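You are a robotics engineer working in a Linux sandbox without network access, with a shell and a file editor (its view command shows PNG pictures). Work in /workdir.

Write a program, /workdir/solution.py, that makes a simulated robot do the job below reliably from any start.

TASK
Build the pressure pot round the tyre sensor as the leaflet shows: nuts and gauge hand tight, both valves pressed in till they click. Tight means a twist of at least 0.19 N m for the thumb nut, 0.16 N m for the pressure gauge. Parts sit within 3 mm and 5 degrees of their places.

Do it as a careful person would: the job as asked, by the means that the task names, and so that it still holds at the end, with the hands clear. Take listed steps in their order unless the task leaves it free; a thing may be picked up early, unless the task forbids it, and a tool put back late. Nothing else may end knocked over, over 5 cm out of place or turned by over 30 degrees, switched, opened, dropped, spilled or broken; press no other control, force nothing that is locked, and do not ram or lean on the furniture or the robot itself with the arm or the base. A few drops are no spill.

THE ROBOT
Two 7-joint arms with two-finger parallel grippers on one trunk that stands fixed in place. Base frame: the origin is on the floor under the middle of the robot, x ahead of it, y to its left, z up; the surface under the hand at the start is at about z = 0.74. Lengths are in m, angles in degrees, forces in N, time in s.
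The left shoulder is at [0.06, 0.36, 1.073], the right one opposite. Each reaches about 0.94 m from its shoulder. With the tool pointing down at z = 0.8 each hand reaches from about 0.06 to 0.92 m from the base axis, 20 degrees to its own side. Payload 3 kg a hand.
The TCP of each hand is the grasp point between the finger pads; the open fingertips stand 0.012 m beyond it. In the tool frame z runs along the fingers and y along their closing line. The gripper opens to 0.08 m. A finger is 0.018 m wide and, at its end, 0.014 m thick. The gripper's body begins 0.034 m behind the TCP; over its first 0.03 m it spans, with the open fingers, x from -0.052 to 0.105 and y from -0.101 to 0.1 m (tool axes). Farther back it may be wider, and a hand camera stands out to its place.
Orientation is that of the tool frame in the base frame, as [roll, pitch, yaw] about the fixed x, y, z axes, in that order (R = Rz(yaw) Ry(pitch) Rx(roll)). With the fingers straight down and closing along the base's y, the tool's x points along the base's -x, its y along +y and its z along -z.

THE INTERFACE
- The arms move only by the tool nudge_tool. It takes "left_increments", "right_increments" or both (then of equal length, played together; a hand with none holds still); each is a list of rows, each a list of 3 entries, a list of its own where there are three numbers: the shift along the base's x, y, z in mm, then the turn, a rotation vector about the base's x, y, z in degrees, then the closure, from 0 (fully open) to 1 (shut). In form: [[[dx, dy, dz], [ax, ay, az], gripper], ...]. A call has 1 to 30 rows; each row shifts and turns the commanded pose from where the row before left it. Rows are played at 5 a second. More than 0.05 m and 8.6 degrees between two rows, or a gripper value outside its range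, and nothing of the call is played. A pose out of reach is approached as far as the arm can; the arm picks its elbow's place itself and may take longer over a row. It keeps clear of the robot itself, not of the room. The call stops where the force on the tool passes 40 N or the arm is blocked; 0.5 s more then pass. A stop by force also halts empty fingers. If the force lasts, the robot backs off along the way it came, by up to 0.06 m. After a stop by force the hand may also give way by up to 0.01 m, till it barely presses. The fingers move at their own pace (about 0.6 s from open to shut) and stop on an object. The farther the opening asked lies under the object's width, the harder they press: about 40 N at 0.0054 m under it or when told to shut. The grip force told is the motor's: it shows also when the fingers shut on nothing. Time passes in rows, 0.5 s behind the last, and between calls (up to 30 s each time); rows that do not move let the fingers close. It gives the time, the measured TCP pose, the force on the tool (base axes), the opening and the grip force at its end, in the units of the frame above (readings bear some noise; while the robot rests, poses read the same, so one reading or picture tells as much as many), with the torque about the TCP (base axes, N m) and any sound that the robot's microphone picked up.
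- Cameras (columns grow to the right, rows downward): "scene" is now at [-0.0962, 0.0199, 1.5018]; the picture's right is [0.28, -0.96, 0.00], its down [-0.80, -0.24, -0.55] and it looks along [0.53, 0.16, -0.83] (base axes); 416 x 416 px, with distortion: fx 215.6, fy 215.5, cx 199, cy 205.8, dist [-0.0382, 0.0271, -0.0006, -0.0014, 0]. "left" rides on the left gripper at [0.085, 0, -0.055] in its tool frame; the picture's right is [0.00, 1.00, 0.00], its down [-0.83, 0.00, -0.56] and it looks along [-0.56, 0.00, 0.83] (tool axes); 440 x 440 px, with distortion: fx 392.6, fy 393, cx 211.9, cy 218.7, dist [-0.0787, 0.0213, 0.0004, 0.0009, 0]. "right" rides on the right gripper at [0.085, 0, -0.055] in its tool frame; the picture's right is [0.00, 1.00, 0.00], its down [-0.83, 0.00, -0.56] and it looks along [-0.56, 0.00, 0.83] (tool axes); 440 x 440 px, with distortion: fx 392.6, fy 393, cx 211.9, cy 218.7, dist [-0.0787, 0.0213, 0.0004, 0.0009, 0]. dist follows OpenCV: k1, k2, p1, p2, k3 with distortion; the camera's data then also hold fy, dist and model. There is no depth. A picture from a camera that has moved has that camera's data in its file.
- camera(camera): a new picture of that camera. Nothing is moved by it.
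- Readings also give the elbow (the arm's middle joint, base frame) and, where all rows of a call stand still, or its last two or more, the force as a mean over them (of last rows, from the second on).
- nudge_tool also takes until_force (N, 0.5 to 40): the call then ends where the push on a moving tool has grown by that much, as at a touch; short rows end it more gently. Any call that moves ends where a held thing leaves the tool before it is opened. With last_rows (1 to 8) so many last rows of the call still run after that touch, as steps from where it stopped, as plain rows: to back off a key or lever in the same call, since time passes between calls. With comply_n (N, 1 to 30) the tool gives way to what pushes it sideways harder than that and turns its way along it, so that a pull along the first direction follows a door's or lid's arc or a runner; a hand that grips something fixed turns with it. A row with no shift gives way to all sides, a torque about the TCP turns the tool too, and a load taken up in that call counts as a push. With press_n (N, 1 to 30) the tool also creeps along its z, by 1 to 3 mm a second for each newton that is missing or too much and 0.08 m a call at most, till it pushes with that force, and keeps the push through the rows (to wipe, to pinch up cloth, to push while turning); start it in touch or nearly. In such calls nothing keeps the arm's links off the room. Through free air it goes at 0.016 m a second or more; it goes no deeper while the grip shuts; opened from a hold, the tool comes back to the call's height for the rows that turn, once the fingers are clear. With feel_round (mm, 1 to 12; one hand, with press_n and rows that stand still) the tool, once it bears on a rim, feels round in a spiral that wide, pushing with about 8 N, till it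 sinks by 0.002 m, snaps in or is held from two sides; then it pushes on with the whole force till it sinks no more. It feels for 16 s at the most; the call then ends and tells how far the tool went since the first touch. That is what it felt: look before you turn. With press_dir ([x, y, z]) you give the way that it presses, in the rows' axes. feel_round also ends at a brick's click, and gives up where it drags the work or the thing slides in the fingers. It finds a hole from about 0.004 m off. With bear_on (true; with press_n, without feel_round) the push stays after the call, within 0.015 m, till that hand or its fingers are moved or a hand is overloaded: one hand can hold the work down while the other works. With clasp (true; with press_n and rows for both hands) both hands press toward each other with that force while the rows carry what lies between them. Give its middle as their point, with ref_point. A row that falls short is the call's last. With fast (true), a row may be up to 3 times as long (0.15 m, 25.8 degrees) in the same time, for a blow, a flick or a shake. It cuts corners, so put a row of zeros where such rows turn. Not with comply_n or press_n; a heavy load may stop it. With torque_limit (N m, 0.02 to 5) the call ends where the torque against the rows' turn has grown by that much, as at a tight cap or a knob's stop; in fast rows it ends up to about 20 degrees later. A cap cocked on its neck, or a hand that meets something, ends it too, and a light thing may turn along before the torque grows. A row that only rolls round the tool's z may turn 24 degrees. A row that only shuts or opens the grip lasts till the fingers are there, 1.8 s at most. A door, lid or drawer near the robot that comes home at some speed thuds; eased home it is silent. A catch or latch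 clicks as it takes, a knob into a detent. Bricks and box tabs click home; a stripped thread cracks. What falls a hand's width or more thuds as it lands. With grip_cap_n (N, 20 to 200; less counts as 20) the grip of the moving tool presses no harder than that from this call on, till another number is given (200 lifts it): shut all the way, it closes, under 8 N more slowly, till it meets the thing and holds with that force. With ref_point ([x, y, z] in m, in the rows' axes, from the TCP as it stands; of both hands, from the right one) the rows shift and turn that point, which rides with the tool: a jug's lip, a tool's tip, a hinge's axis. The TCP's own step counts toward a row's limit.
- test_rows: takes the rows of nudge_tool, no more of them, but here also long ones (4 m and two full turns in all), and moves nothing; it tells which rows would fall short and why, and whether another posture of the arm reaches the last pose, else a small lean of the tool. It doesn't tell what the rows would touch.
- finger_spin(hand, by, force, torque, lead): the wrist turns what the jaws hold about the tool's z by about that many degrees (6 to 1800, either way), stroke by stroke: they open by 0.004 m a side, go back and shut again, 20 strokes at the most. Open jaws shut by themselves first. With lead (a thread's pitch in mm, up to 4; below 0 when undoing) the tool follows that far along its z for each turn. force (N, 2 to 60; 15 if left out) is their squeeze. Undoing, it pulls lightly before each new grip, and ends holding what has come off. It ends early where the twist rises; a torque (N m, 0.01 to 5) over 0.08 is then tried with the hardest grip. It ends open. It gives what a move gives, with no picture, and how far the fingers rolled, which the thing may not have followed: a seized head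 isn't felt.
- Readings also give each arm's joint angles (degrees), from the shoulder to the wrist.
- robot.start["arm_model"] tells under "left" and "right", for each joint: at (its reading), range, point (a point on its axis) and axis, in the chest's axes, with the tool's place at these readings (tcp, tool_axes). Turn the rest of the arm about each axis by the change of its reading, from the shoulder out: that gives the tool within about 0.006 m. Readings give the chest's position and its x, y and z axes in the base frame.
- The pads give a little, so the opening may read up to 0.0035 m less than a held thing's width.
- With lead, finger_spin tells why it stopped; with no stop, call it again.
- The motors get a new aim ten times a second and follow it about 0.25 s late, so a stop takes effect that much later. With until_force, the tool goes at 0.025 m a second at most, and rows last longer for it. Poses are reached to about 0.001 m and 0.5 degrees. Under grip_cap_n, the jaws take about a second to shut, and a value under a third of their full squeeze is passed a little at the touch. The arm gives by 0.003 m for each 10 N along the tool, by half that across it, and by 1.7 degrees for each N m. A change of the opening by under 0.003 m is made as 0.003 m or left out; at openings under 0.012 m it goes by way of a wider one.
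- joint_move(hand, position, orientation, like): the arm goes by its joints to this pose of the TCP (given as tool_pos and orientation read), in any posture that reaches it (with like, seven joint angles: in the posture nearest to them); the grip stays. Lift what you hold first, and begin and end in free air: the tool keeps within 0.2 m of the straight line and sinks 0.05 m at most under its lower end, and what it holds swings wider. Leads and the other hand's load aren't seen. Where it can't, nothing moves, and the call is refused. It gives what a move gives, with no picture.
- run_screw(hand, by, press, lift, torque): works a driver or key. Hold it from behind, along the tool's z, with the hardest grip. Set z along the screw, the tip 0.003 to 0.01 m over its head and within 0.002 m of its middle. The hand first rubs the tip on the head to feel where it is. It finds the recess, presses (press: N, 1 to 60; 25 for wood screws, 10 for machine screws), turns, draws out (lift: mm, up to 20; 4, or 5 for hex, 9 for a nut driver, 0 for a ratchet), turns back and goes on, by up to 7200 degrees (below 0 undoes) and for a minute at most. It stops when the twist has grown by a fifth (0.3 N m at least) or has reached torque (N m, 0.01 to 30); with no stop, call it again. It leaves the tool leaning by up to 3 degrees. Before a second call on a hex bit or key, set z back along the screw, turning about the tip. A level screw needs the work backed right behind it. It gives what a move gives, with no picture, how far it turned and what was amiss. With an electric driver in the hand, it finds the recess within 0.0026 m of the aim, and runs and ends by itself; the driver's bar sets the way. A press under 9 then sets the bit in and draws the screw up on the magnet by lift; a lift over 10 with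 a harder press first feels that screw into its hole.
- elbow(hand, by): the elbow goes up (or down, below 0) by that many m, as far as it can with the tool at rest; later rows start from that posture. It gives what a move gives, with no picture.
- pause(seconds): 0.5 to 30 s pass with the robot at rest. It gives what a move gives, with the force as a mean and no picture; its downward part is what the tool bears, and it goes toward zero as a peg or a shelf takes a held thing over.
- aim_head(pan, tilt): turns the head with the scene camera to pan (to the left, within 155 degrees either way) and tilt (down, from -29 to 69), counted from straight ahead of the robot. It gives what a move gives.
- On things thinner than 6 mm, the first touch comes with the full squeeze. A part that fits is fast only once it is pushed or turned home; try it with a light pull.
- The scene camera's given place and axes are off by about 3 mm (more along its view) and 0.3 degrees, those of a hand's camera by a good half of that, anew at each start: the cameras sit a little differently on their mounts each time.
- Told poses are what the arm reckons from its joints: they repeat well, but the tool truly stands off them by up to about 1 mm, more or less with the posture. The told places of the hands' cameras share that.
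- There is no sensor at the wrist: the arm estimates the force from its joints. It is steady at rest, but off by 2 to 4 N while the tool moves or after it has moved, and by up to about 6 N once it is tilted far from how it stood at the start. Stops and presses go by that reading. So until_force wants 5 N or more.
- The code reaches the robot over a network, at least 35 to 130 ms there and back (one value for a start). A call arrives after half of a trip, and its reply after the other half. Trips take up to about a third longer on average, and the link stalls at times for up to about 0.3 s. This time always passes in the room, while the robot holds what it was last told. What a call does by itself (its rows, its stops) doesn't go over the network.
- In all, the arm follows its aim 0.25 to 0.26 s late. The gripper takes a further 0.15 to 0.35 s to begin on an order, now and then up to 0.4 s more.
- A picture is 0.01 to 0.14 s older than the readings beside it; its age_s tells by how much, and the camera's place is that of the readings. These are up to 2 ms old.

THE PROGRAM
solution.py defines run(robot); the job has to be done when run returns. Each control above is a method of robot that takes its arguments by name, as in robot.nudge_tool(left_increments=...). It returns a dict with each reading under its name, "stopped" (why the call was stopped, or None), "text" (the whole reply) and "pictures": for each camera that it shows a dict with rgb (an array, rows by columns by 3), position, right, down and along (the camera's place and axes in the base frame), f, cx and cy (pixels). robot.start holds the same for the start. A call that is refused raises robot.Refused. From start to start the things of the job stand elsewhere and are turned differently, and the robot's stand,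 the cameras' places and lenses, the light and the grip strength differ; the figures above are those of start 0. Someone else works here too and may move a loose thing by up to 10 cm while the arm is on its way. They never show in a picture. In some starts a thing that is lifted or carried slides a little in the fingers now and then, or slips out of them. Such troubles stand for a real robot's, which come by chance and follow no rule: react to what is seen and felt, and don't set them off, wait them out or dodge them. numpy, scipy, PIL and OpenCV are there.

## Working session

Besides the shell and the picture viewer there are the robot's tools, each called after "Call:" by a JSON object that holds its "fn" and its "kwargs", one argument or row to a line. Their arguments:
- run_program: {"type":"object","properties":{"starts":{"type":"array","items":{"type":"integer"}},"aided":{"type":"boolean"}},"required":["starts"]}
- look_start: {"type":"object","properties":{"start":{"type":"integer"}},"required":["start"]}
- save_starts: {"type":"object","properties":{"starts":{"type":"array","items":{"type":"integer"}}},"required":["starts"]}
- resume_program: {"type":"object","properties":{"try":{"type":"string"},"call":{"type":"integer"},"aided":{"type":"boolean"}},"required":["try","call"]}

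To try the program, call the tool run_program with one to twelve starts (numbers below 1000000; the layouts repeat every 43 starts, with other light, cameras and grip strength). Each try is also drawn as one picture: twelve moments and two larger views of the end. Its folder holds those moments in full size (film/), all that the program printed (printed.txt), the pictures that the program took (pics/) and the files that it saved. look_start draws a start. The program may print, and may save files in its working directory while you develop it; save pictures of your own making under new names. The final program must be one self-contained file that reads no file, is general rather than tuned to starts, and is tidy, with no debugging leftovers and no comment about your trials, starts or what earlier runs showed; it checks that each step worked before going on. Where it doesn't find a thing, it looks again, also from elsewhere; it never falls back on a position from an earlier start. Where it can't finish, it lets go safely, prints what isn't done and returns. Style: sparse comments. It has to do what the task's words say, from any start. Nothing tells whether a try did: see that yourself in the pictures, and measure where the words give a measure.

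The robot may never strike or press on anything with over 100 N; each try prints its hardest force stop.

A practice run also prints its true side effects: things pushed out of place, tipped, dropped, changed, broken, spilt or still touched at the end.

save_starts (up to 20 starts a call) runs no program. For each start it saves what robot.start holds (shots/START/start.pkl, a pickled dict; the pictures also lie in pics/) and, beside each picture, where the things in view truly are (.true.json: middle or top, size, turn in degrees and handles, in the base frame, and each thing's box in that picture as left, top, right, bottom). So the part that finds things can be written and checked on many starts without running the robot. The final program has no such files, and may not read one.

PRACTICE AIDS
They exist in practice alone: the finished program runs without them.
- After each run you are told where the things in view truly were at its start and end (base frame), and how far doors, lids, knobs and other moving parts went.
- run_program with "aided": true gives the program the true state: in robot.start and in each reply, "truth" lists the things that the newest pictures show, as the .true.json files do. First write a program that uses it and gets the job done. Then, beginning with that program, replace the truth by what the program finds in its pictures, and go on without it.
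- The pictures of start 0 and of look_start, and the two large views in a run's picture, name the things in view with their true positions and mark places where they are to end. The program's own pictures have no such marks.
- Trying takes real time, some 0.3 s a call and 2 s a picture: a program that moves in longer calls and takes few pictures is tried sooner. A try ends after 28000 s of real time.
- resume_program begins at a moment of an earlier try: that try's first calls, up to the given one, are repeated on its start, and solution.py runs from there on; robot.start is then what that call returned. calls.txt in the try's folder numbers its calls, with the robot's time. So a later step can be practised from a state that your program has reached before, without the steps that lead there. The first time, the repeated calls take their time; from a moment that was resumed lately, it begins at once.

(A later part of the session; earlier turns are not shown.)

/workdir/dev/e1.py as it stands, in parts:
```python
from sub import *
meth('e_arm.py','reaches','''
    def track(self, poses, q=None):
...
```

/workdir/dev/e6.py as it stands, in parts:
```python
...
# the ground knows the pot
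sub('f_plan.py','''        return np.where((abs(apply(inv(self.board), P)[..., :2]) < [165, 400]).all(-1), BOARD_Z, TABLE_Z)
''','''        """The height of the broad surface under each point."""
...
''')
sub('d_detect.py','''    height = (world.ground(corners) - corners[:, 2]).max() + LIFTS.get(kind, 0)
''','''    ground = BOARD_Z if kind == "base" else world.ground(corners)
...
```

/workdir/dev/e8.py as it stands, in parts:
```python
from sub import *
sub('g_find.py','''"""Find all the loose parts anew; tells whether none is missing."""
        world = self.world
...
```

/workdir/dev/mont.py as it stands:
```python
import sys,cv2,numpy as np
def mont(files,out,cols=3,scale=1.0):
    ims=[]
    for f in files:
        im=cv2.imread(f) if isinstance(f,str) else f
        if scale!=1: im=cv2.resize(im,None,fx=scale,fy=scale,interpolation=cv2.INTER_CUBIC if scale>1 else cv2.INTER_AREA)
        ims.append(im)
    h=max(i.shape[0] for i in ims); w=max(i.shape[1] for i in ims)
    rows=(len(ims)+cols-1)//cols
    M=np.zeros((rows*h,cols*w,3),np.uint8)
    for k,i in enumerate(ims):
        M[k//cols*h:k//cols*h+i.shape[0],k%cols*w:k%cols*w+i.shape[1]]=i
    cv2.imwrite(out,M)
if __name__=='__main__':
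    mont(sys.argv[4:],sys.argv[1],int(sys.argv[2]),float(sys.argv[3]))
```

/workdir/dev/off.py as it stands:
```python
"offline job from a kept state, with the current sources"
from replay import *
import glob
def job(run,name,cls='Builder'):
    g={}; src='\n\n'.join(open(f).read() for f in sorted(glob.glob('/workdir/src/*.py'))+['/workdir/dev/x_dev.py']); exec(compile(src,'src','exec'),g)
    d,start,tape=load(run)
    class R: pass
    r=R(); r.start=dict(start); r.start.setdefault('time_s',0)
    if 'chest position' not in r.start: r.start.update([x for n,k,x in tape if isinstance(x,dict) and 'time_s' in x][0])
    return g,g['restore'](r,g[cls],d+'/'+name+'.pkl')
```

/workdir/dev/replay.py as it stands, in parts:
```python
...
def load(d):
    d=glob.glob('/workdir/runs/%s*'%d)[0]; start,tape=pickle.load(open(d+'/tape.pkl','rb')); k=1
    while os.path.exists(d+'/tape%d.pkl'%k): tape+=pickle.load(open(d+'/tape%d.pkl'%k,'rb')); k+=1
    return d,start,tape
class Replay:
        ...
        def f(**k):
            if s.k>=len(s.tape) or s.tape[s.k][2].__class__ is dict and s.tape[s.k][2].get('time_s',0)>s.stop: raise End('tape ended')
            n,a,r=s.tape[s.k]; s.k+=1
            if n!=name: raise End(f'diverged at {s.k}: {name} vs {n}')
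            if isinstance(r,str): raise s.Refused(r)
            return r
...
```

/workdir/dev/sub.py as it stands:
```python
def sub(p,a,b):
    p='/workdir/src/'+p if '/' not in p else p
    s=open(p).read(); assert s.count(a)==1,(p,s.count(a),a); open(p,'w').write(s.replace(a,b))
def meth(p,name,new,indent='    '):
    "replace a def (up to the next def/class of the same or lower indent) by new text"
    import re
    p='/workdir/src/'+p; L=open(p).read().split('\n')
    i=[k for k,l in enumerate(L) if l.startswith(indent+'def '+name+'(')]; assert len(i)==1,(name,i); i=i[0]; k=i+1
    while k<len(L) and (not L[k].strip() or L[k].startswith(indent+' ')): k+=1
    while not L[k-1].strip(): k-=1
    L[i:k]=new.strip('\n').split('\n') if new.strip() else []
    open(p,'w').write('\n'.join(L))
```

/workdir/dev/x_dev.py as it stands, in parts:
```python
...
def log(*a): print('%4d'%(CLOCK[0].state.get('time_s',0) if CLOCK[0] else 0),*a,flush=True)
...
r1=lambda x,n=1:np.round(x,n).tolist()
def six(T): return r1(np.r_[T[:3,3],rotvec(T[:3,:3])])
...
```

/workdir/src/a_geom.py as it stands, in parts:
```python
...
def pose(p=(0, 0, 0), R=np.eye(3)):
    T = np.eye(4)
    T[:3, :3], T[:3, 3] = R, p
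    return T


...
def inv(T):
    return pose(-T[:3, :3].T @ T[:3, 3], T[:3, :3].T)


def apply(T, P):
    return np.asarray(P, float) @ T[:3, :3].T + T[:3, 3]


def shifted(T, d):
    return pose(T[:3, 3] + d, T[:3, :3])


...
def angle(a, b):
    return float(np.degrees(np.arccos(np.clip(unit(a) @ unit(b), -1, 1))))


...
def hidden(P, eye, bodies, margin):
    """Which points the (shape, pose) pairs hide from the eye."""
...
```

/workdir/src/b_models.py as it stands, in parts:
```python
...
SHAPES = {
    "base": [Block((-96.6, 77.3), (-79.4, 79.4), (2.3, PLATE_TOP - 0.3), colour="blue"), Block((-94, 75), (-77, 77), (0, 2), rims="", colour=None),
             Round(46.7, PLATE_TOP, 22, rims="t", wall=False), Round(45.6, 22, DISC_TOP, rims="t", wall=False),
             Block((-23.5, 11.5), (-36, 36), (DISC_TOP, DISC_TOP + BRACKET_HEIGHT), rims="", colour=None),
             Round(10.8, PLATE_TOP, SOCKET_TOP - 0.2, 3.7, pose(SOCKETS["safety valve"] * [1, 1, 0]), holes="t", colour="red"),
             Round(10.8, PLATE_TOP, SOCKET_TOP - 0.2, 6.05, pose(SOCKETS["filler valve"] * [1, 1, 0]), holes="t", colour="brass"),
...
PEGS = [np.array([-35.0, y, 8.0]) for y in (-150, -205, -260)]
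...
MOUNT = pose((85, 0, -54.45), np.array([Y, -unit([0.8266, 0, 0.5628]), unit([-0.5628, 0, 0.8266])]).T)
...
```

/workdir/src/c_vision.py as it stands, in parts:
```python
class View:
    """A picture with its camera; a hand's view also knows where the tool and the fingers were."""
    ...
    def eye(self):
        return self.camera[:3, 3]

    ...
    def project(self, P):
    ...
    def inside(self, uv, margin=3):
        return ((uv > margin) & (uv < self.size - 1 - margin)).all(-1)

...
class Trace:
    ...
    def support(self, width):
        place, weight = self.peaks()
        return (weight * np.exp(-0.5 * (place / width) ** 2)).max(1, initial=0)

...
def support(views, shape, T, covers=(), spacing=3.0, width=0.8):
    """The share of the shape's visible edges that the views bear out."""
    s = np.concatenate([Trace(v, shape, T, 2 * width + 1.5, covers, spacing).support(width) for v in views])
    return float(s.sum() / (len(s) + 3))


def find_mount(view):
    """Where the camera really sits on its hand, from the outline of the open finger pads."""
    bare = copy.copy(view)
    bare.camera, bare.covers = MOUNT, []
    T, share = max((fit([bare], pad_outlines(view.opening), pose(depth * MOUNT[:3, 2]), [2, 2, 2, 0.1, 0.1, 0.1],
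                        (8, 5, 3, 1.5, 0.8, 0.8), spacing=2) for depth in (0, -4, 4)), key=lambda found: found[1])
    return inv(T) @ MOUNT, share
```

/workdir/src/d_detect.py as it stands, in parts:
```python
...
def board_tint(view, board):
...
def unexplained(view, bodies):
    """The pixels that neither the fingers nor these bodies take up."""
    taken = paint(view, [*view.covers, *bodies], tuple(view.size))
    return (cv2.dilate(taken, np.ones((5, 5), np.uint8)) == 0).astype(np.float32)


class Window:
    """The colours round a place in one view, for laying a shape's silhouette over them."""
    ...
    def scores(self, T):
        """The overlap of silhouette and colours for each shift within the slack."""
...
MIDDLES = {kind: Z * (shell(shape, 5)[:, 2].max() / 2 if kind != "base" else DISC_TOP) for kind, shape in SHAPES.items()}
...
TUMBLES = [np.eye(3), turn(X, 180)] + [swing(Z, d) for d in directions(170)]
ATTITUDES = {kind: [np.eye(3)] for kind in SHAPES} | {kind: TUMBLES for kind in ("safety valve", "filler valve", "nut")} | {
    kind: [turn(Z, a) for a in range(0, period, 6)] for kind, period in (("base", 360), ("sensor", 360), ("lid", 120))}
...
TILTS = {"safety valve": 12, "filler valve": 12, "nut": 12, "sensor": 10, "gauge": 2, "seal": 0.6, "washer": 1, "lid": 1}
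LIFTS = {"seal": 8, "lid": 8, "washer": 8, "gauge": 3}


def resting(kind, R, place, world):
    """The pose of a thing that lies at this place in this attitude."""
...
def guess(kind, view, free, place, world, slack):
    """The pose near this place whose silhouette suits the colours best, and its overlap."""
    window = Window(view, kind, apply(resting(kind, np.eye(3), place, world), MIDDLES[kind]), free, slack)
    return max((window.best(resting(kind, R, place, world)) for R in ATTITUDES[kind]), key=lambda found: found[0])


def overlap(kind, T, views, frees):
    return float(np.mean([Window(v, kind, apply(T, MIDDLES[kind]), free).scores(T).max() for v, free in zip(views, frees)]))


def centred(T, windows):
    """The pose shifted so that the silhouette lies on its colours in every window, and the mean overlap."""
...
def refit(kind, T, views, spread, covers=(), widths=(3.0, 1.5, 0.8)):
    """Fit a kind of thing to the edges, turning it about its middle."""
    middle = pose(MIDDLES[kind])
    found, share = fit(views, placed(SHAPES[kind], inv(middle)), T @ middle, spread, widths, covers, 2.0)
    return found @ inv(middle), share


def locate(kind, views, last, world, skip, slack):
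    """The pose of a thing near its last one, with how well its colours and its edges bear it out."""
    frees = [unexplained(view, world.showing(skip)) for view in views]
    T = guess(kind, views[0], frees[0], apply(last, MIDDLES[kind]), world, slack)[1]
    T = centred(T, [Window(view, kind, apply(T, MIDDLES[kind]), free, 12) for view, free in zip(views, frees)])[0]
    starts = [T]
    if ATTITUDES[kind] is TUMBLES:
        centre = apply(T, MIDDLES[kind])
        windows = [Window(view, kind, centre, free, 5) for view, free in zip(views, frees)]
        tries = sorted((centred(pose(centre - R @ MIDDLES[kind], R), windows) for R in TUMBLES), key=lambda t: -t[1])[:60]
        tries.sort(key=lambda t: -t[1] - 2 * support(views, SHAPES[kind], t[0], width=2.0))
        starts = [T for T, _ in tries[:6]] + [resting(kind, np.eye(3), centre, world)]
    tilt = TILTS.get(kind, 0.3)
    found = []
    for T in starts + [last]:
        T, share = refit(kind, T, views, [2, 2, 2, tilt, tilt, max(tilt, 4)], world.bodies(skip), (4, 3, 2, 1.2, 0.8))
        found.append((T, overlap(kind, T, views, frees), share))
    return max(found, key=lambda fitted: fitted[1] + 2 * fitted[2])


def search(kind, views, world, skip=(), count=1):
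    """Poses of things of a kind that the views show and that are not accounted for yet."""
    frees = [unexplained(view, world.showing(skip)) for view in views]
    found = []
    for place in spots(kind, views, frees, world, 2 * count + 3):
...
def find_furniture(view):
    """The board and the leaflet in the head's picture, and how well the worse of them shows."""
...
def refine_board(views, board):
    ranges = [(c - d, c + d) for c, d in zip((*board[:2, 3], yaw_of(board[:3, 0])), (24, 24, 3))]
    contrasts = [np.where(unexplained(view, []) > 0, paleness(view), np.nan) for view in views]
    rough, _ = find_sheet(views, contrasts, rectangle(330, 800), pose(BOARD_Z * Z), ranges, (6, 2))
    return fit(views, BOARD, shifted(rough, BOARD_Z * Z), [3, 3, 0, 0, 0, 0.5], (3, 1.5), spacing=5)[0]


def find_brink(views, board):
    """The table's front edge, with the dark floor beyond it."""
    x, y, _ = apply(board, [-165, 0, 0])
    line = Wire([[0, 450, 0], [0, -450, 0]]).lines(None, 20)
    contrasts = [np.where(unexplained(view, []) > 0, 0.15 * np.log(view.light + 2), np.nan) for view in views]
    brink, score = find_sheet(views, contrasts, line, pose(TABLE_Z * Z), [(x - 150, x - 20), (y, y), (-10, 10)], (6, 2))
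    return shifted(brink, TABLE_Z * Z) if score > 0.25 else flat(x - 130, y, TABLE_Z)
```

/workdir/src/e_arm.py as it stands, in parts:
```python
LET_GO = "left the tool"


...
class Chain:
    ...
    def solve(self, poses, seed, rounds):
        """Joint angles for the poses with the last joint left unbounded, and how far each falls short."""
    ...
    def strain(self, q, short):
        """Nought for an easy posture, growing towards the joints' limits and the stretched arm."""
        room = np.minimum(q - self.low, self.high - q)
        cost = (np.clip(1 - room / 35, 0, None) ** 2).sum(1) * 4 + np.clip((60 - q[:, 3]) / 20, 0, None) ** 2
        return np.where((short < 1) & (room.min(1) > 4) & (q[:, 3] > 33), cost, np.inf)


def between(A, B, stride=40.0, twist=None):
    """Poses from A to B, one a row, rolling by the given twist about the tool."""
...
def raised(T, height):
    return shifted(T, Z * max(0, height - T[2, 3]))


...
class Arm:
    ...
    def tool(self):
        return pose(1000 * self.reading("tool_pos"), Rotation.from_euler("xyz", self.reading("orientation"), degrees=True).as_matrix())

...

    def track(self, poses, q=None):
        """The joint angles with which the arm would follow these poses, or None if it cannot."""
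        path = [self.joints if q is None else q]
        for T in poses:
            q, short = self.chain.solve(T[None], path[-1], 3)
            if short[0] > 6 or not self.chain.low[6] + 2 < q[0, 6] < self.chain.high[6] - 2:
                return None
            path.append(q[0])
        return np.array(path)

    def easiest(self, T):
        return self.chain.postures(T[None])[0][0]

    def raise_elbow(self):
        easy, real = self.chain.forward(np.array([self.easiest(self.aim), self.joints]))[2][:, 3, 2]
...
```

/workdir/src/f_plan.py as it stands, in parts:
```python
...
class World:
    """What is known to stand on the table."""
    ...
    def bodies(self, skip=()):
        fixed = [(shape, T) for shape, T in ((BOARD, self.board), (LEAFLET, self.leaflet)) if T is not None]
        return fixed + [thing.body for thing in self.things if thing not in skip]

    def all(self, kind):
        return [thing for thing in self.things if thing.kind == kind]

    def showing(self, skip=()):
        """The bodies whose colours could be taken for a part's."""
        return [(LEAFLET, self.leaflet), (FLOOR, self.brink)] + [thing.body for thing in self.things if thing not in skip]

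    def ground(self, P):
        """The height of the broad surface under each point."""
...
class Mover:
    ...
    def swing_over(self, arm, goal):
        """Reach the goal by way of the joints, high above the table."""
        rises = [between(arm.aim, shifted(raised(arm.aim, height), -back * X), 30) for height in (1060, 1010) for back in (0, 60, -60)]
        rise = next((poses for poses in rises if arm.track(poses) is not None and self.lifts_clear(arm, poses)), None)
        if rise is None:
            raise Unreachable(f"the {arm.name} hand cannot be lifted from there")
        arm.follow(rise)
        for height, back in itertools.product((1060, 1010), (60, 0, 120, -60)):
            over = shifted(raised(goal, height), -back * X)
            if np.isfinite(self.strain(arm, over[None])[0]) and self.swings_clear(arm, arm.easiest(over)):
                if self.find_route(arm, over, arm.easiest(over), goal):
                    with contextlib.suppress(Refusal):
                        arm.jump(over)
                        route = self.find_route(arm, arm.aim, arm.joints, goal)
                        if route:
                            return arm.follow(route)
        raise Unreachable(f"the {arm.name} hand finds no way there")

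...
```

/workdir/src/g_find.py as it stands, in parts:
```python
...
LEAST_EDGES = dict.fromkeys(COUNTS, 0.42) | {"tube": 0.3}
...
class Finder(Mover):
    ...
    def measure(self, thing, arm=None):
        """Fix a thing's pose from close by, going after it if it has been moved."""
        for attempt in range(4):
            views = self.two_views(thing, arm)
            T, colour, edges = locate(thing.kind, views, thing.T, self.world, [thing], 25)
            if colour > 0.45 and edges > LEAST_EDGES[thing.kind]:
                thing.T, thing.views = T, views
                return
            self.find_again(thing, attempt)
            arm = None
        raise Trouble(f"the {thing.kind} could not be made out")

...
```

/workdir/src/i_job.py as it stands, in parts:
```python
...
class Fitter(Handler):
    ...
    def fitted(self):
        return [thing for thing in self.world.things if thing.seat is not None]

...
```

Call:
{"fn": "run_program", "kwargs": {
  "starts": [44,45,48,52]
}}

```text
start 44: the program ran to its end; ended at 323 s after 265 calls; force stops 0; side effects: none; picture: runs/033_start44/film.png
truly, at the start (base frame, m): pot base middle [0.637, 0.066, 0.804], turned -91.0 degrees; sealed tyre sensor middle [0.563, 0.219, 0.764], turned 65.0 degrees; rubber seal middle [0.735, 0.395, 0.761], turned -91.0 degrees; pot tube middle [0.718, 0.233, 0.778], turned 6.0 degrees; rubber seal middle [0.585, 0.396, 0.761], turned -91.0 degrees; pot lid middle [0.733, -0.125, 0.773], turned -91.0 degrees; thick washer middle [0.61, -0.084, 0.76], turned -91.0 degrees; thick washer middle [0.61, -0.139, 0.76], turned -91.0 degrees; thick washer middle [0.609, -0.194, 0.76], turned -91.0 degrees; thumb nut middle [0.498, -0.249, 0.758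], turned 89.0 degrees; thumb nut middle [0.517, -0.007, 0.758], turned 40.0 degrees; thumb nut middle [0.652, -0.307, 0.758], turned 127.0 degrees; pressure gauge middle [0.739, -0.265, 0.776], turned -91.0 degrees; filler valve middle [0.497, -0.315, 0.76], turned 36.0 degrees; safety valve middle [0.569, -0.209, 0.76], turned 27.0 degrees; beige parts board middle [0.647, 0.066, 0.753], turned -91.0 degrees
truly, at the end (base frame, m): pot base middle [0.637, 0.066, 0.804], turned -91.0 degrees; sealed tyre sensor middle [0.563, 0.219, 0.764], turned 65.0 degrees; rubber seal middle [0.735, 0.395, 0.761], turned -91.0 degrees; pot tube middle [0.718, 0.233, 0.778], turned 6.0 degrees; rubber seal middle [0.585, 0.396, 0.761], turned -91.0 degrees; pot lid middle [0.733, -0.125, 0.773], turned -91.0 degrees; thick washer middle [0.61, -0.14, 0.76], turned -91.0 degrees; thick washer middle [0.609, -0.195, 0.76], turned -68.0 degrees; thumb nut middle [0.498, -0.249, 0.758], turned 89.0 degrees; thumb nut middle [0.517, -0.007, 0.758], turned 40.0 degrees; thumb nut middle [0.652, -0.307, 0.758], turned 127.0 degrees; pressure gauge middle [0.739, -0.265, 0.776], turned -91.0 degrees; filler valve middle [0.495, -0.313, 0.76], turned 125.0 degrees; safety valve middle [0.57, -0.21, 0.76], turned -24.0 degrees; beige parts board middle [0.647, 0.066, 0.753], turned -91.0 degrees; pressure pot leaflet middle [0.983, 0.063, 0.873], turned -86.0 degrees
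  50 confirm 0.17 0.6 0.53
  64 T 7 0 200 z 758.4 763.2 [15.8, 36.1] 15.8 [(0.75, [1.7, -0.2, 1.5, -8.4, -0.7, -0.0]), (0.76, [2.1, -0.2, 1.3, -8.4, -0.9, -0.0])]
  81 confirm 0.03 3.6 0.65
  96 T 7 0 20 z 758.2 762.5 [16.7, 21.4] 16.7 [(0.32, [0.5, 0.3, 0.4, -2.5, 7.0, -0.1]), (0.69, [1.2, -0.3, 1.7, -17.0, -0.7, -1.4])]
 113 confirm 0.04 3.4 0.62
 128 T 2.5 0 20 z 758.5 768.1 [17.4, 18.0] 17.4 [(0.7, [0.9, -0.1, 0.8, -4.4, 0.7, 0.0]), (0.7, [1.0, -0.1, 0.7, -4.4, 0.6, 0.0])]
 144 confirm 0.05 2.9 0.63
 159 T 2.5 15.5 200 z 758.0 767.3 [17.4, 10.3] 17.4 [(0.73, [0.7, -0.2, 1.6, -6.9, 0.3, 0.0]), (0.75, [0.5, -0.2, 1.7, -6.9, 0.4, 0.0])]
 175 confirm 0.03 4.0 0.68
 188 T 4.5 0 20 z 758.3 765.8 [17.0, 21.3] 17.0 [(0.68, [1.9, -0.1, 1.1, -1.6, 0.1, -0.0]), (0.66, [2.3, -0.0, 0.8, -1.6, -0.2, -0.0])]
 205 confirm 0.05 3.5 0.65
 221 T 0.7 15.5 200 z 758.1 769.3 [17.0, 9.7] 17.0 [(0.73, [1.2, -0.1, 1.1, -1.5, -1.0, 0.0]), (0.74, [1.3, -0.1, 1.0, -1.5, -1.0, 0.0])]
 238 confirm 0.17 0.5 0.59
 253 T 7 15.5 200 z 758.1 762.2 [16.1, 13.9] 16.4 [(0.78, [0.7, -0.0, 0.6, -1.1, -0.3, -0.0]), (0.78, [0.8, -0.0, 0.6, -1.1, -0.3, -0.0])]
 268 confirm 0.04 1.7 0.61
 282 T 0.7 0 20 z 758.4 769.8 [16.1, 16.6] 16.1 [(0.68, [0.8, -0.1, 0.6, -0.4, 0.5, 0.0]), (0.67, [1.0, -0.1, 0.4, -0.3, 0.4, -0.0])]
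 298 confirm 0.04 2.8 0.56
 314 T 2.5 0 200 z 758.6 768.2 [16.1, 36.0] 16.1 [(0.71, [-0.1, -0.0, 0.0, -2.5, -0.3, 0.0]), (0.7, [-0.3, -0.0, 0.2, -2.5, -0.3, 0.0])]

start 45: the program ran to its end; ended at 330 s after 271 calls; force stops 0; side effects: none; picture: runs/033_start45/film.png
truly, at the start (base frame, m): pot base middle [0.585, 0.177, 0.804], turned -88.0 degrees; sealed tyre sensor middle [0.455, 0.327, 0.764], turned 151.0 degrees; rubber seal middle [0.669, 0.509, 0.761], turned -88.0 degrees; pot tube middle [0.688, 0.359, 0.778], turned -180.0 degrees; rubber seal middle [0.519, 0.505, 0.761], turned -88.0 degrees; pot lid middle [0.688, -0.01, 0.773], turned -88.0 degrees; thick washer middle [0.564, 0.026, 0.76], turned -88.0 degrees; thick washer middle [0.565, -0.029, 0.76], turned -88.0 degrees; thick washer middle [0.567, -0.084, 0.76], turned -88.0 degrees; thumb nut middle [0.46, 0.153, 0.758], turned 88.0 degrees; thumb nut middle [0.73, 0.098, 0.758], turned 154.0 degrees; thumb nut middle [0.455, 0.015, 0.758], turned -59.0 degrees; pressure gauge middle [0.699, -0.15, 0.776], turned -88.0 degrees; filler valve middle [0.441, -0.077, 0.76], turned -113.0 degrees; safety valve middle [0.478, -0.173, 0.76], turned 77.0 degrees; beige parts board middle [0.594, 0.177, 0.753], turned -88.0 degrees
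truly, at the end (base frame, m): pot base middle [0.585, 0.177, 0.804], turned -88.0 degrees; sealed tyre sensor middle [0.455, 0.327, 0.764], turned 151.0 degrees; rubber seal middle [0.669, 0.509, 0.761], turned -88.0 degrees; pot tube middle [0.688, 0.359, 0.778], turned -180.0 degrees; rubber seal middle [0.519, 0.505, 0.761], turned -88.0 degrees; pot lid middle [0.688, -0.01, 0.773], turned -88.0 degrees; thick washer middle [0.565, -0.03, 0.76], turned -82.0 degrees; thick washer middle [0.567, -0.085, 0.76], turned -87.0 degrees; thumb nut middle [0.46, 0.153, 0.758], turned 88.0 degrees; thumb nut middle [0.455, 0.015, 0.758], turned -59.0 degrees; pressure gauge middle [0.699, -0.15, 0.776], turned -88.0 degrees; filler valve middle [0.439, -0.076, 0.76], turned 158.0 degrees; safety valve middle [0.477, -0.173, 0.76], turned 128.0 degrees; beige parts board middle [0.594, 0.177, 0.753], turned -88.0 degrees; pressure pot leaflet middle [0.893, 0.135, 0.873], turned -89.0 degrees
  50 confirm 0.15 0.6 0.57
  63 T 7 0 200 z 758.2 763.2 [16.6, 42.9] 16.6 [(0.72, [0.4, -0.1, 0.9, -5.8, -0.3, 0.0]), (0.71, [0.6, -0.1, 0.7, -5.7, -0.5, -0.0])]
  78 confirm 0.1 0.9 0.62
  94 T 7 0 20 z 757.9 762.3 [17.2, 21.6] 17.0 [(0.64, [0.3, -0.1, 0.6, -2.4, -0.3, -0.0]), (0.64, [0.4, -0.1, 0.5, -2.4, -0.4, -0.0])]
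 109 confirm 0.07 0.8 0.58
 126 T 2.5 0 20 z 758.2 767.9 [17.2, 20.9] 17.2 [(0.62, [0.6, -0.0, 0.6, -3.6, -0.1, 0.0]), (0.61, [0.6, -0.0, 0.6, -3.5, -0.1, 0.0])]
 141 confirm 0.18 0.5 0.48
 158 T 2.5 15.5 200 z 757.4 767.0 [16.4, 9.0] 16.4 [(0.73, [1.1, -0.1, 0.2, -0.0, 0.2, -0.0]), (0.73, [1.4, -0.1, 0.0, 0.0, 0.0, -0.0])]
 174 confirm 0.09 1.3 0.5
 189 T 4.5 0 20 z 758.0 765.4 [17.0, 20.8] 17.0 [(0.61, [0.6, -0.0, -0.1, -0.4, -0.1, 0.0]), (0.61, [0.6, -0.0, -0.1, -0.6, 0.2, 0.0])]
 205 confirm 0.1 0.4 0.52
 220 T 0.7 15.5 200 z 758.3 769.4 [17.2, 12.1] 17.2 [(0.64, [0.5, -0.0, 0.4, -1.0, 0.3, 0.0]), (0.64, [0.5, -0.0, 0.4, -0.8, 0.4, 0.0])]
 238 confirm 0.79 2.0 0.75
 252 T 7 15.5 200 z 758.7 763.2 [16.4, 4.9] 16.4 [(0.71, [1.2, -0.1, -0.5, -1.2, -0.3, -0.0]), (0.71, [1.9, -0.1, -0.9, -1.3, -0.9, -0.0])]
 270 confirm 0.11 1.3 0.49
 285 T 0.7 0 20 z 758.0 768.5 [17.2, 16.7] 17.2 [(0.59, [1.1, 0.1, 1.8, 6.4, -0.0, -0.0]), (0.61, [0.9, 0.1, 1.9, 6.0, 0.4, -0.0])]
 301 confirm 0.05 0.6 0.53
 318 T 2.5 0 200 z 758.4 766.9 [16.6, 42.8] 16.4 [(0.61, [0.3, 0.1, 0.2, -1.7, 0.9, 0.0]), (0.63, [0.3, 0.1, -0.0, -0.3, 0.9, 0.0])]

start 48: the program ran to its end; ended at 521 s after 397 calls; force stops 0; side effects: pot washer2 is still touched; picture: runs/033_start48/film.png
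truly, at the start (base frame, m): pot base middle [0.554, 0.024, 0.804], turned -90.0 degrees; sealed tyre sensor middle [0.502, 0.209, 0.764], turned -90.0 degrees; rubber seal middle [0.649, 0.354, 0.761], turned -90.0 degrees; pot tube middle [0.643, 0.185, 0.778], turned -73.0 degrees; rubber seal middle [0.499, 0.354, 0.761], turned -90.0 degrees; pot lid middle [0.65, -0.166, 0.773], turned -90.0 degrees; thumb nut middle [0.464, -0.086, 0.758], turned 40.0 degrees; thumb nut middle [0.415, 0.14, 0.758], turned -81.0 degrees; thumb nut middle [0.388, -0.194, 0.751], turned 80.0 degrees; pressure gauge middle [0.657, -0.306, 0.776], turned -90.0 degrees; filler valve middle [0.469, -0.336, 0.76], turned 102.0 degrees; safety valve middle [0.517, -0.368, 0.76], turned -46.0 degrees; beige parts board middle [0.563, 0.024, 0.753], turned -90.0 degrees; pressure pot leaflet middle [0.885, 0.066, 0.873], turned -95.0 degrees
truly, at the end (base frame, m): pot base middle [0.554, 0.024, 0.804], turned -90.0 degrees; sealed tyre sensor middle [0.502, 0.209, 0.764], turned -90.0 degrees; rubber seal middle [0.649, 0.354, 0.761], turned -90.0 degrees; pot tube middle [0.643, 0.185, 0.778], turned -73.0 degrees; rubber seal middle [0.499, 0.354, 0.761], turned -90.0 degrees; pot lid middle [0.65, -0.166, 0.773], turned -90.0 degrees; thick washer middle [0.527, -0.182, 0.76], turned -90.0 degrees; thick washer middle [0.527, -0.237, 0.761], turned -91.0 degrees; thumb nut middle [0.464, -0.086, 0.758], turned 40.0 degrees; thumb nut middle [0.415, 0.14, 0.758], turned -81.0 degrees; thumb nut middle [0.388, -0.194, 0.751], turned 79.0 degrees; filler valve middle [0.469, -0.336, 0.76], turned 102.0 degrees; safety valve middle [0.517, -0.368, 0.76], turned -46.0 degrees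; beige parts board middle [0.563, 0.024, 0.753], turned -90.0 degrees
 140 confirm 0.01 3.4 0.61
 154 T 7 0 200 z 758.2 762.6 [16.8, 40.1] 16.8 [(0.79, [1.4, -0.2, 1.4, -10.9, -0.9, -0.0]), (0.79, [1.6, -0.2, 1.2, -10.8, -1.1, -0.0])]
 202 elbow 39.5 [0.0, -46.0, -14.0, 157.0, -10.0, 69.0, -6.0] [-7.0, -45.0, -7.0, 157.0, -6.0, 68.0, -10.0] [1.7, 1.0, -1.3, -0.3, 0.2, -0.1]
 272 confirm 0.41 2.1 0.6
 287 T 7 0 20 z 758.4 763.0 [17.2, 19.1] 17.2 [(0.77, [1.4, -0.1, -0.4, -5.4, 0.1, -0.0]), (0.78, [1.9, -0.1, -0.7, -5.4, -0.0, -0.0])]
 304 confirm 0.05 1.9 0.58
 320 T 2.5 0 20 z 757.8 767.0 [17.2, 17.5] 17.2 [(0.7, [0.7, -0.2, 1.4, -7.7, 0.5, 0.0]), (0.7, [0.6, -0.2, 1.5, -7.6, 0.6, 0.0])]
 336 confirm 0.02 0.6 0.56
 353 T 2.5 15.5 200 z 757.4 766.1 [16.5, 7.5] 16.5 [(0.72, [1.6, -0.4, 2.2, -12.5, -1.2, 0.0]), (0.71, [1.6, -0.4, 2.3, -12.5, -1.2, 0.0])]
 369 confirm 0.05 3.1 0.6
 383 T 4.5 0 20 z 757.3 764.6 [17.2, 17.3] 17.2 [(0.62, [0.7, -0.0, 1.1, -0.2, -0.7, 0.0]), (0.61, [0.5, -0.1, 1.2, -0.3, -0.6, 0.0])]
 474 elbow 35.9 [1.0, -46.0, -15.0, 157.0, -11.0, 69.0, -5.0] [-7.0, -45.0, -7.0, 157.0, -6.0, 68.0, -10.0] [0.7, -0.2, -1.5, 0.0, 0.1, -0.2]
 499 confirm 0.06 2.2 0.59
 516 T 0.7 15.5 200 z 758.7 770.4 [17.2, 10.6] 17.2 [(0.62, [0.3, 0.0, 0.4, 2.4, 0.7, -0.0]), (0.62, [0.4, 0.0, 0.4, 2.5, 0.7, -0.0])]
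CRASH SystemError('CAP') f:1953 < call:831 < play:875 < grip:916 < release:1510 < run:1995

start 52: the program ran to its end; ended at 522 s after 379 calls; force stops 0; side effects: none; picture: runs/033_start52/film.png
truly, at the start (base frame, m): pot base middle [0.552, 0.133, 0.804], turned -90.0 degrees; sealed tyre sensor middle [0.503, 0.327, 0.764], turned 44.0 degrees; rubber seal middle [0.645, 0.463, 0.761], turned -90.0 degrees; pot tube middle [0.641, 0.318, 0.778], turned -90.0 degrees; rubber seal middle [0.495, 0.462, 0.761], turned -90.0 degrees; pot lid middle [0.65, -0.057, 0.773], turned -90.0 degrees; thumb nut middle [0.427, 0.051, 0.758], turned 109.0 degrees; thumb nut middle [0.405, 0.147, 0.758], turned -125.0 degrees; thumb nut middle [0.441, -0.061, 0.758], turned -19.0 degrees; pressure gauge middle [0.657, -0.197, 0.776], turned -90.0 degrees; filler valve middle [0.426, -0.262, 0.76], turned -164.0 degrees; safety valve middle [0.77, 0.06, 0.749], turned -178.0 degrees; beige parts board middle [0.561, 0.133, 0.753], turned -90.0 degrees; pressure pot leaflet middle [0.891, 0.081, 0.873], turned -97.0 degrees
truly, at the end (base frame, m): pot base middle [0.552, 0.133, 0.804], turned -90.0 degrees; sealed tyre sensor middle [0.503, 0.327, 0.764], turned 44.0 degrees; rubber seal middle [0.645, 0.463, 0.761], turned -90.0 degrees; pot tube middle [0.641, 0.318, 0.778], turned -90.0 degrees; rubber seal middle [0.495, 0.462, 0.761], turned -90.0 degrees; pot lid middle [0.65, -0.057, 0.773], turned -90.0 degrees; thumb nut middle [0.427, 0.051, 0.758], turned 109.0 degrees; thumb nut middle [0.405, 0.147, 0.758], turned -125.0 degrees; thumb nut middle [0.441, -0.061, 0.758], turned -19.0 degrees; pressure gauge middle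 [0.657, -0.197, 0.776], turned -90.0 degrees; filler valve middle [0.426, -0.262, 0.76], turned -164.0 degrees; beige parts board middle [0.561, 0.133, 0.753], turned -90.0 degrees
 175 elbow 40.9 [5.0, -47.0, -18.0, 156.0, -14.0, 70.0, -2.0] [-4.0, -46.0, -10.0, 157.0, -8.0, 68.0, -8.0] [-0.8, -0.7, 0.6, -0.0, 0.3, 0.1]
 187 short [-2.2, 3.0, -1.0, -0.2, -0.1, 0.1] None
 197 T 7 0 200 FAIL the washer could not be made out
 309 short [-1.1, -3.6, -0.2, 0.0, 0.7, -0.1] None
 332 short [2.4, 2.5, 2.2, 0.1, 0.2, -0.1] None
 340 elbow 35.7 [3.0, -46.0, -16.0, 157.0, -12.0, 69.0, -4.0] [-4.0, -46.0, -10.0, 157.0, -8.0, 68.0, -8.0] [0.3, 0.9, 0.2, 0.0, 0.0, 0.0]
 360 T 7 0 20 FAIL the washer could not be made out
 370 confirm 0.06 1.3 0.62
 382 T 2.5 0 20 z 757.7 767.2 [17.3, 18.5] 17.3 [(0.7, [0.4, -0.0, 0.7, -2.1, 0.3, 0.0]), (0.7, [0.4, -0.0, 0.7, -1.9, 0.2, 0.0])]
CRASH SystemError('CAP') f:1953 < call:831 < picture:919 < look:1174 < sweep:1216 < find_again:1267
```

```bash
cd /workdir/dev; cat > hv.py <<'E'
"views of a run without kept state: mounts and tints are worked out again"
from data import *
from replay import load
import pickle,os
def all_views(run):
    d,start,tape=load(run); st=start; out=[]
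    arms={h:NS(mount=MOUNT,tint=None,name=h,opening=80) for h in('right','left')}; scene=None
    for n,a,r in tape:
        if isinstance(r,str): continue
        if 'time_s' in r: st=r
        if n=='camera' and a['camera']=='scene': scene=r['pictures']['scene']
        elif n=='camera':
            h=a['camera']; arms[h].opening=1000*st[h+'_grip_width']; v=View(r['pictures'][h],arms[h]); v.time=st['time_s']; out.append(v)
    c=d+'/world.pkl'; w=World()
    if not os.path.exists(c):
        w.board,w.leaflet,_=find_furniture(View(scene)); M={}
        for h,arm in arms.items():
            V=[v for v in out[:8] if v.arm is arm]; arm.mount=max((find_mount(v) for v in V),key=lambda f:f[1])[0]; arm.tint=np.median([board_tint(v,w.board) for v in V],0); M[h]=arm.mount,arm.tint
        for v in out: v.camera=v.tool@v.arm.mount
        b=refine_board(out[:8],w.board); pickle.dump((b,b@inv(w.board)@w.leaflet,find_brink(out[:8],b),M),open(c,'wb'))
    w.board,w.leaflet,w.brink,M=pickle.load(open(c,'rb'))
    for h,arm in arms.items(): arm.mount,arm.tint=M[h]
    for v in out: v.camera=v.tool@v.arm.mount
    return w,out
def crop(v,P,mm,size=150):
    uv=v.project(P); half=mm*v.focal[0]/np.linalg.norm(P-v.eye); k=size/(2*half)
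    im=cv2.warpAffine(v.rgb[...,::-1],np.array([[k,0,size/2-k*uv[0]],[0,k,size/2-k*uv[1]]]),(size,size),flags=cv2.INTER_CUBIC)
    return np.clip(im*120/max(np.median(v.rgb),20),0,255).astype(np.uint8)
E
python3 - <<'E'
from hv import *
rows=[]
for run in('033_start52','033_start48','033_start44','033_start45'):
    w,V=all_views(run); P=apply(w.board,PEGS[1]); L=[]
    for v in V:
        if v.inside(v.project(P),25) and v.opening>70 and not hidden(P[None],v.eye,v.covers,1)[0]: L.append(cv2.putText(crop(v,P,22),'%d %d %d'%(v.time,np.linalg.norm(v.eye-P),angle(v.eye-P,Z)),(2,12),0,.4,(0,255,255),1))
    L=L[:20]+[L[0]*0]*(20-len(L)); rows+=[np.hstack(L[:10]),np.hstack(L[10:])]
cv2.imwrite('../v/m.jpg',np.vstack(rows))
E
```

```text
(no output)
```

View /workdir/v/m.jpg

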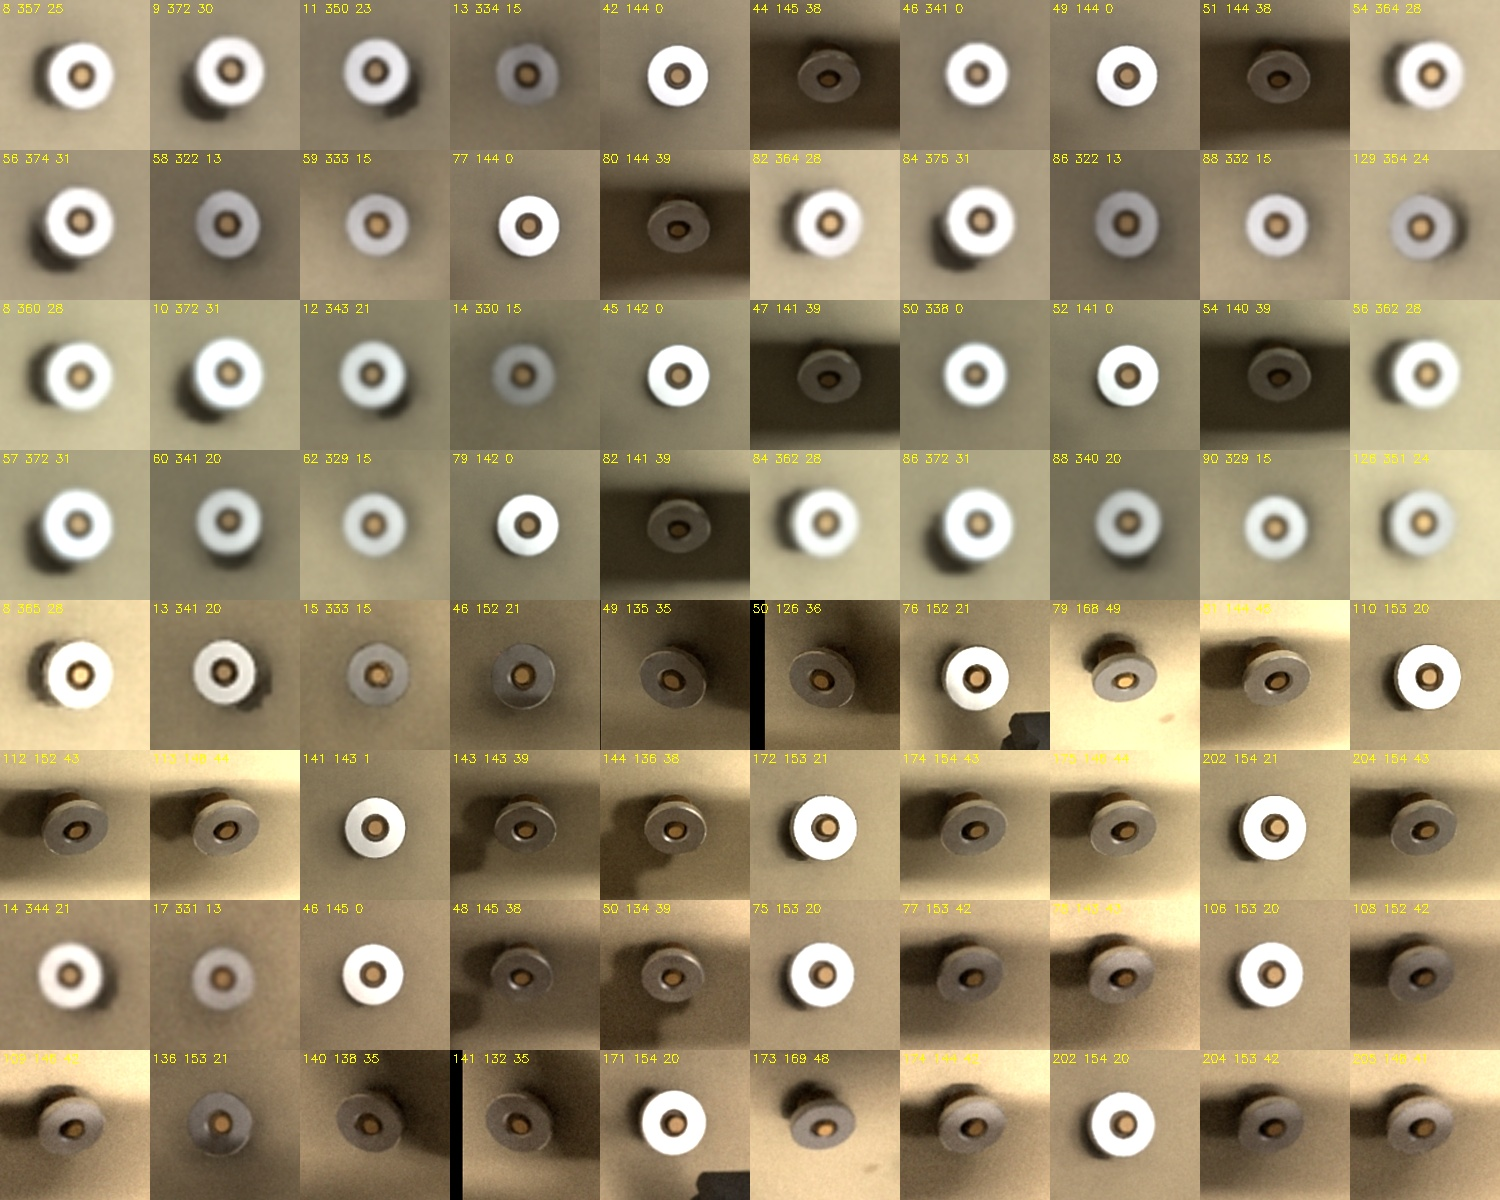

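```bash
cd /workdir/dev; python3 - <<'E'
from off import *
g,j=job('032_start51','k06_step'); globals().update(g)
d,start,tape=load('032_start51')
j.link.state=[r for n,k,r in tape if isinstance(r,dict) and r.get('time_s',0)>459.5][0]
arm=j.arms[0]; arm.aim=arm.tool; print(arm.joints,six(arm.aim))
for height in (1060,1010):
  for back in (0,60,-60,120):
    poses=between(arm.aim, shifted(raised(arm.aim, height), -back * X), 30)
    p=arm.track(poses); print(height,back,None if p is None else p[:,3].round())
q,s=arm.chain.solve(arm.aim[None],arm.joints,3); print(q,s)
E
grep -n "short" ../runs/03[23]*/printed.txt | cut -c1-120 | head -20
```

```text
REPLAY OFF right [-250.2, 219.2, 38.5, 0.0, 0.0, -0.1]
REPLAY OFF left [-73.1, -158.7, -90.1, -6.5, 1.8, -149.9]
[ 31.   72.4  14.3  23.8 -13.6  84.3   5.5] [723.6, 95.9, 928.8, -48.5, 173.2, 0.2]
1060 0 None
1060 60 None
1060 -60 None
1060 120 None
1010 0 None
1010 60 None
1010 -60 None
1010 120 None
[[ 31.06158443  72.60220293  14.32387833  23.3652673  -13.62806601
   84.50349641   5.41215248]] [0.05858043]
../runs/032_start44/printed.txt:12: 128 short [3.1, 0.7, 2.7, 0.8, -0.3, 0.0] None
../runs/032_start44/printed.txt:46: 323 short [2.8, -2.3, 1.5, 0.1, -0.0, 0.1] None
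../runs/032_start45/printed.txt:18: 160 short [-0.9, 0.5, -3.4, 0.3, -0.1, 0.1] None
../runs/032_start45/printed.txt:48: 326 short [4.0, 0.6, 0.6, -0.1, -0.0, -0.3] None
../runs/032_start48/printed.txt:41: 358 short [3.7, 0.3, -2.2, -0.0, 0.1, 0.0] None
../runs/032_start51/printed.txt:12: 116 short [-2.6, -2.2, 1.4, -0.6, 0.1, 0.2] None
../runs/032_start51/printed.txt:19: 169 short [2.9, -2.3, -2.7, 0.0, 0.3, -0.6] None
../runs/032_start51/printed.txt:49: 310 short [-1.9, -2.4, 2.0, -0.2, 0.1, -0.0] None
../runs/032_start51/printed.txt:84: 458 short [5.3, -6.8, 2.9, -0.5, 0.0, -4.3] None
../runs/032_start51/printed.txt:85: 459 short [5.7, -5.0, 2.2, -0.5, 0.0, -2.9] None
../runs/032_start51/printed.txt:86: 460 short [5.9, -4.2, 1.5, -0.2, -0.0, -2.3] None
../runs/033_start52/printed.txt:2: 187 short [-2.2, 3.0, -1.0, -0.2, -0.1, 0.1] None
../runs/033_start52/printed.txt:4: 309 short [-1.1, -3.6, -0.2, 0.0, 0.7, -0.1] None
../runs/033_start52/printed.txt:5: 332 short [2.4, 2.5, 2.2, 0.1, 0.2, -0.1] None
```

```bash
cd /workdir/dev; python3 - <<'E'
from sub import *
# arm
meth('e_arm.py','track','''
    def track(self, poses, q=None):
        """The joint angles with which the arm would follow these poses, or None if it cannot."""
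        chain, path = self.chain, [self.joints if q is None else q]
        least = min(2, min(chain.roll_room(path[0])) - 4)
        for T in poses:
            seed = path[-1].copy()
            seed[3] = max(seed[3], STRETCHED + 4)
            q, short = chain.solve(T[None], seed, 3)
            if short[0] > 6 or q[0, 3] < STRETCHED or min(chain.roll_room(q[0])) < least:
                return None
            path.append(q[0])
        return np.array(path)
''')
sub('e_arm.py','LET_GO = "left the tool"','LET_GO = "left the tool"\nSTRETCHED = 28.0')
sub('e_arm.py','(q[:, 3] > 33), cost, np.inf)','''(q[:, 3] > STRETCHED + 5), cost, np.inf)

    def roll_room(self, q):
        """How far the wrist can still roll in the sense of screwing in, and against it."""
        room = self.high[6] - q[6], q[6] - self.low[6]
        return room if self.axes[6] @ self.tool[:3, 2] > 0 else room[::-1]''')
sub('f_plan.py','for back in (0, 60, -60)]','for back in (0, 60, -60, 140)]')
# vision
sub('d_detect.py','''def overlap(kind, T, views, frees):
    return float(np.mean([Window(v, kind, apply(T, MIDDLES[kind]), free).scores(T).max() for v, free in zip(views, frees)]))
''','''def overlaps(kind, T, views, frees):
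    return [float(Window(v, kind, apply(T, MIDDLES[kind]), free).scores(T).max()) for v, free in zip(views, frees)]
''')
meth('d_detect.py','locate','''
def locate(kind, views, last, world, skip, slack):
    """The pose of a thing near its last one, with how well its colours and its edges bear it out."""
    frees = [unexplained(view, world.showing(skip)) for view in views]
    first = guess(kind, views[0], frees[0], apply(last, MIDDLES[kind]), world, slack)[1]
    T = centred(first, [Window(view, kind, apply(first, MIDDLES[kind]), free, 12) for view, free in zip(views, frees)])[0]
    starts = [T]
    if kind in LIFTS:
        ray = first[:3, 3] - views[0].eye
        starts += [first, shifted(first, ray * (world.ground(first[:3, 3]) - first[2, 3]) / ray[2])]
    if ATTITUDES[kind] is TUMBLES:
        centre = apply(T, MIDDLES[kind])
        windows = [Window(view, kind, centre, free, 5) for view, free in zip(views, frees)]
        tries = sorted((centred(pose(centre - R @ MIDDLES[kind], R), windows) for R in TUMBLES), key=lambda t: -t[1])[:60]
        tries.sort(key=lambda t: -t[1] - 2 * support(views, SHAPES[kind], t[0], width=2.0))
        starts = [T for T, _ in tries[:6]] + [resting(kind, np.eye(3), centre, world)]
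    tilt = TILTS.get(kind, 0.3)
    found = []
    for T in starts + [last]:
        T, share = refit(kind, T, views, [2, 2, 2, tilt, tilt, max(tilt, 4)], world.bodies(skip), (4, 3, 2, 1.2, 0.8))
        found.append((T, overlaps(kind, T, views, frees), share))
    T, colour, share = max(found, key=lambda fitted: np.mean(fitted[1]) + 2 * fitted[2])
    return T, max(colour) if kind in SHINY else np.mean(colour), share
''',indent='')
sub('d_detect.py','LIFTS = {"seal": 8, "lid": 8, "washer": 8, "gauge": 3}','LIFTS = {"seal": 8, "lid": 8, "washer": 8, "gauge": 3}\nSHINY = ("lid", "washer", "gauge")')
sub('g_find.py','''            if colour > 0.45 and edges > LEAST_EDGES[thing.kind]:
''','''            log("measure", thing.kind, r1(colour, 2), r1(edges, 2), six(T))  #D
            if edges > LEAST_EDGES[thing.kind] and (colour > 0.45 or thing.kind in SHINY and edges > 0.55):
''')
E
grep -n "overlap(" ../src/*; python3 - <<'E'
from hv import *
import time
for run in('033_start52','033_start48','033_start44','033_start45'):
    w,V=all_views(run); V8=V[:8]
    print(run,[(round(s,2),np.round(apply(inv(w.board),T[:3,3]),1).tolist()) for s,T in search('washer',V8,w,count=4)])
    n=0
    for a,b in zip(V[8:],V[9:]):
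        for p in PEGS:
            P=apply(w.board,p)
            if all(np.linalg.norm(v.project(P)-v.centre)<20 and np.linalg.norm(P-v.eye)<170 for v in (a,b)) and angle(a.eye-P,b.eye-P)>25 and n<3:
                T,c,e=locate('washer',[a,b],pose(P+[2,-3,0]),w,[],25); print('  ',a.time,np.round(T[:3,3]-P,1),round(c,2),round(e,2)); n+=1
E
```

```text
033_start52 [(0.83, [-35.1, -204.1, 8.0]), (0.81, [-35.2, -259.2, 8.0]), (0.78, [-35.1, -149.0, 8.0]), (0.47, [-159.2, 14.8, 8.0])]
   42.7 [ 0.2  0.8 -1.1] 0.84 0.71
   49.2 [ 0.2  0.5 -1. ] 0.85 0.73
   77.6 [ 0.2  1.  -0.9] 0.85 0.76
033_start48 [(0.83, [-35.7, -205.1, 8.0]), (0.75, [-36.0, -150.0, 8.0]), (0.72, [-34.8, -260.0, 8.0]), (0.47, [-150.0, 116.0, 8.0])]
   45.3 [ 0.1  1.  -0.8] 0.83 0.76
   52.1 [ 0.1  0.8 -1.6] 0.84 0.77
   79.5 [-0.1  0.8 -0.7] 0.84 0.75
033_start44 [(0.84, [-34.9, -149.4, 8.0]), (0.83, [-34.9, -204.1, 8.0]), (0.83, [-35.1, -259.0, 8.0]), (0.44, [-147.2, -315.6, 8.0])]
   46.1 [ 0.1 -0.1 -0.7] 0.92 0.72
   76.9 [ 0.7 -0.1 -0.9] 0.92 0.7
   110.1 [ 0.  -0.6 -0.5] 0.92 0.68
033_start45 [(0.84, [-35.6, -205.8, 8.0]), (0.79, [-35.4, -151.1, 8.0]), (0.76, [-34.8, -260.5, 8.0]), (0.49, [132.9, -82.9, 8.0])]
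   46.3 [-0.3 -0.8 -0.9] 0.85 0.61
   75.6 [ 0.  -0.7 -0.9] 0.86 0.62
   106.5 [-0.3 -1.6 -1.1] 0.87 0.67
```

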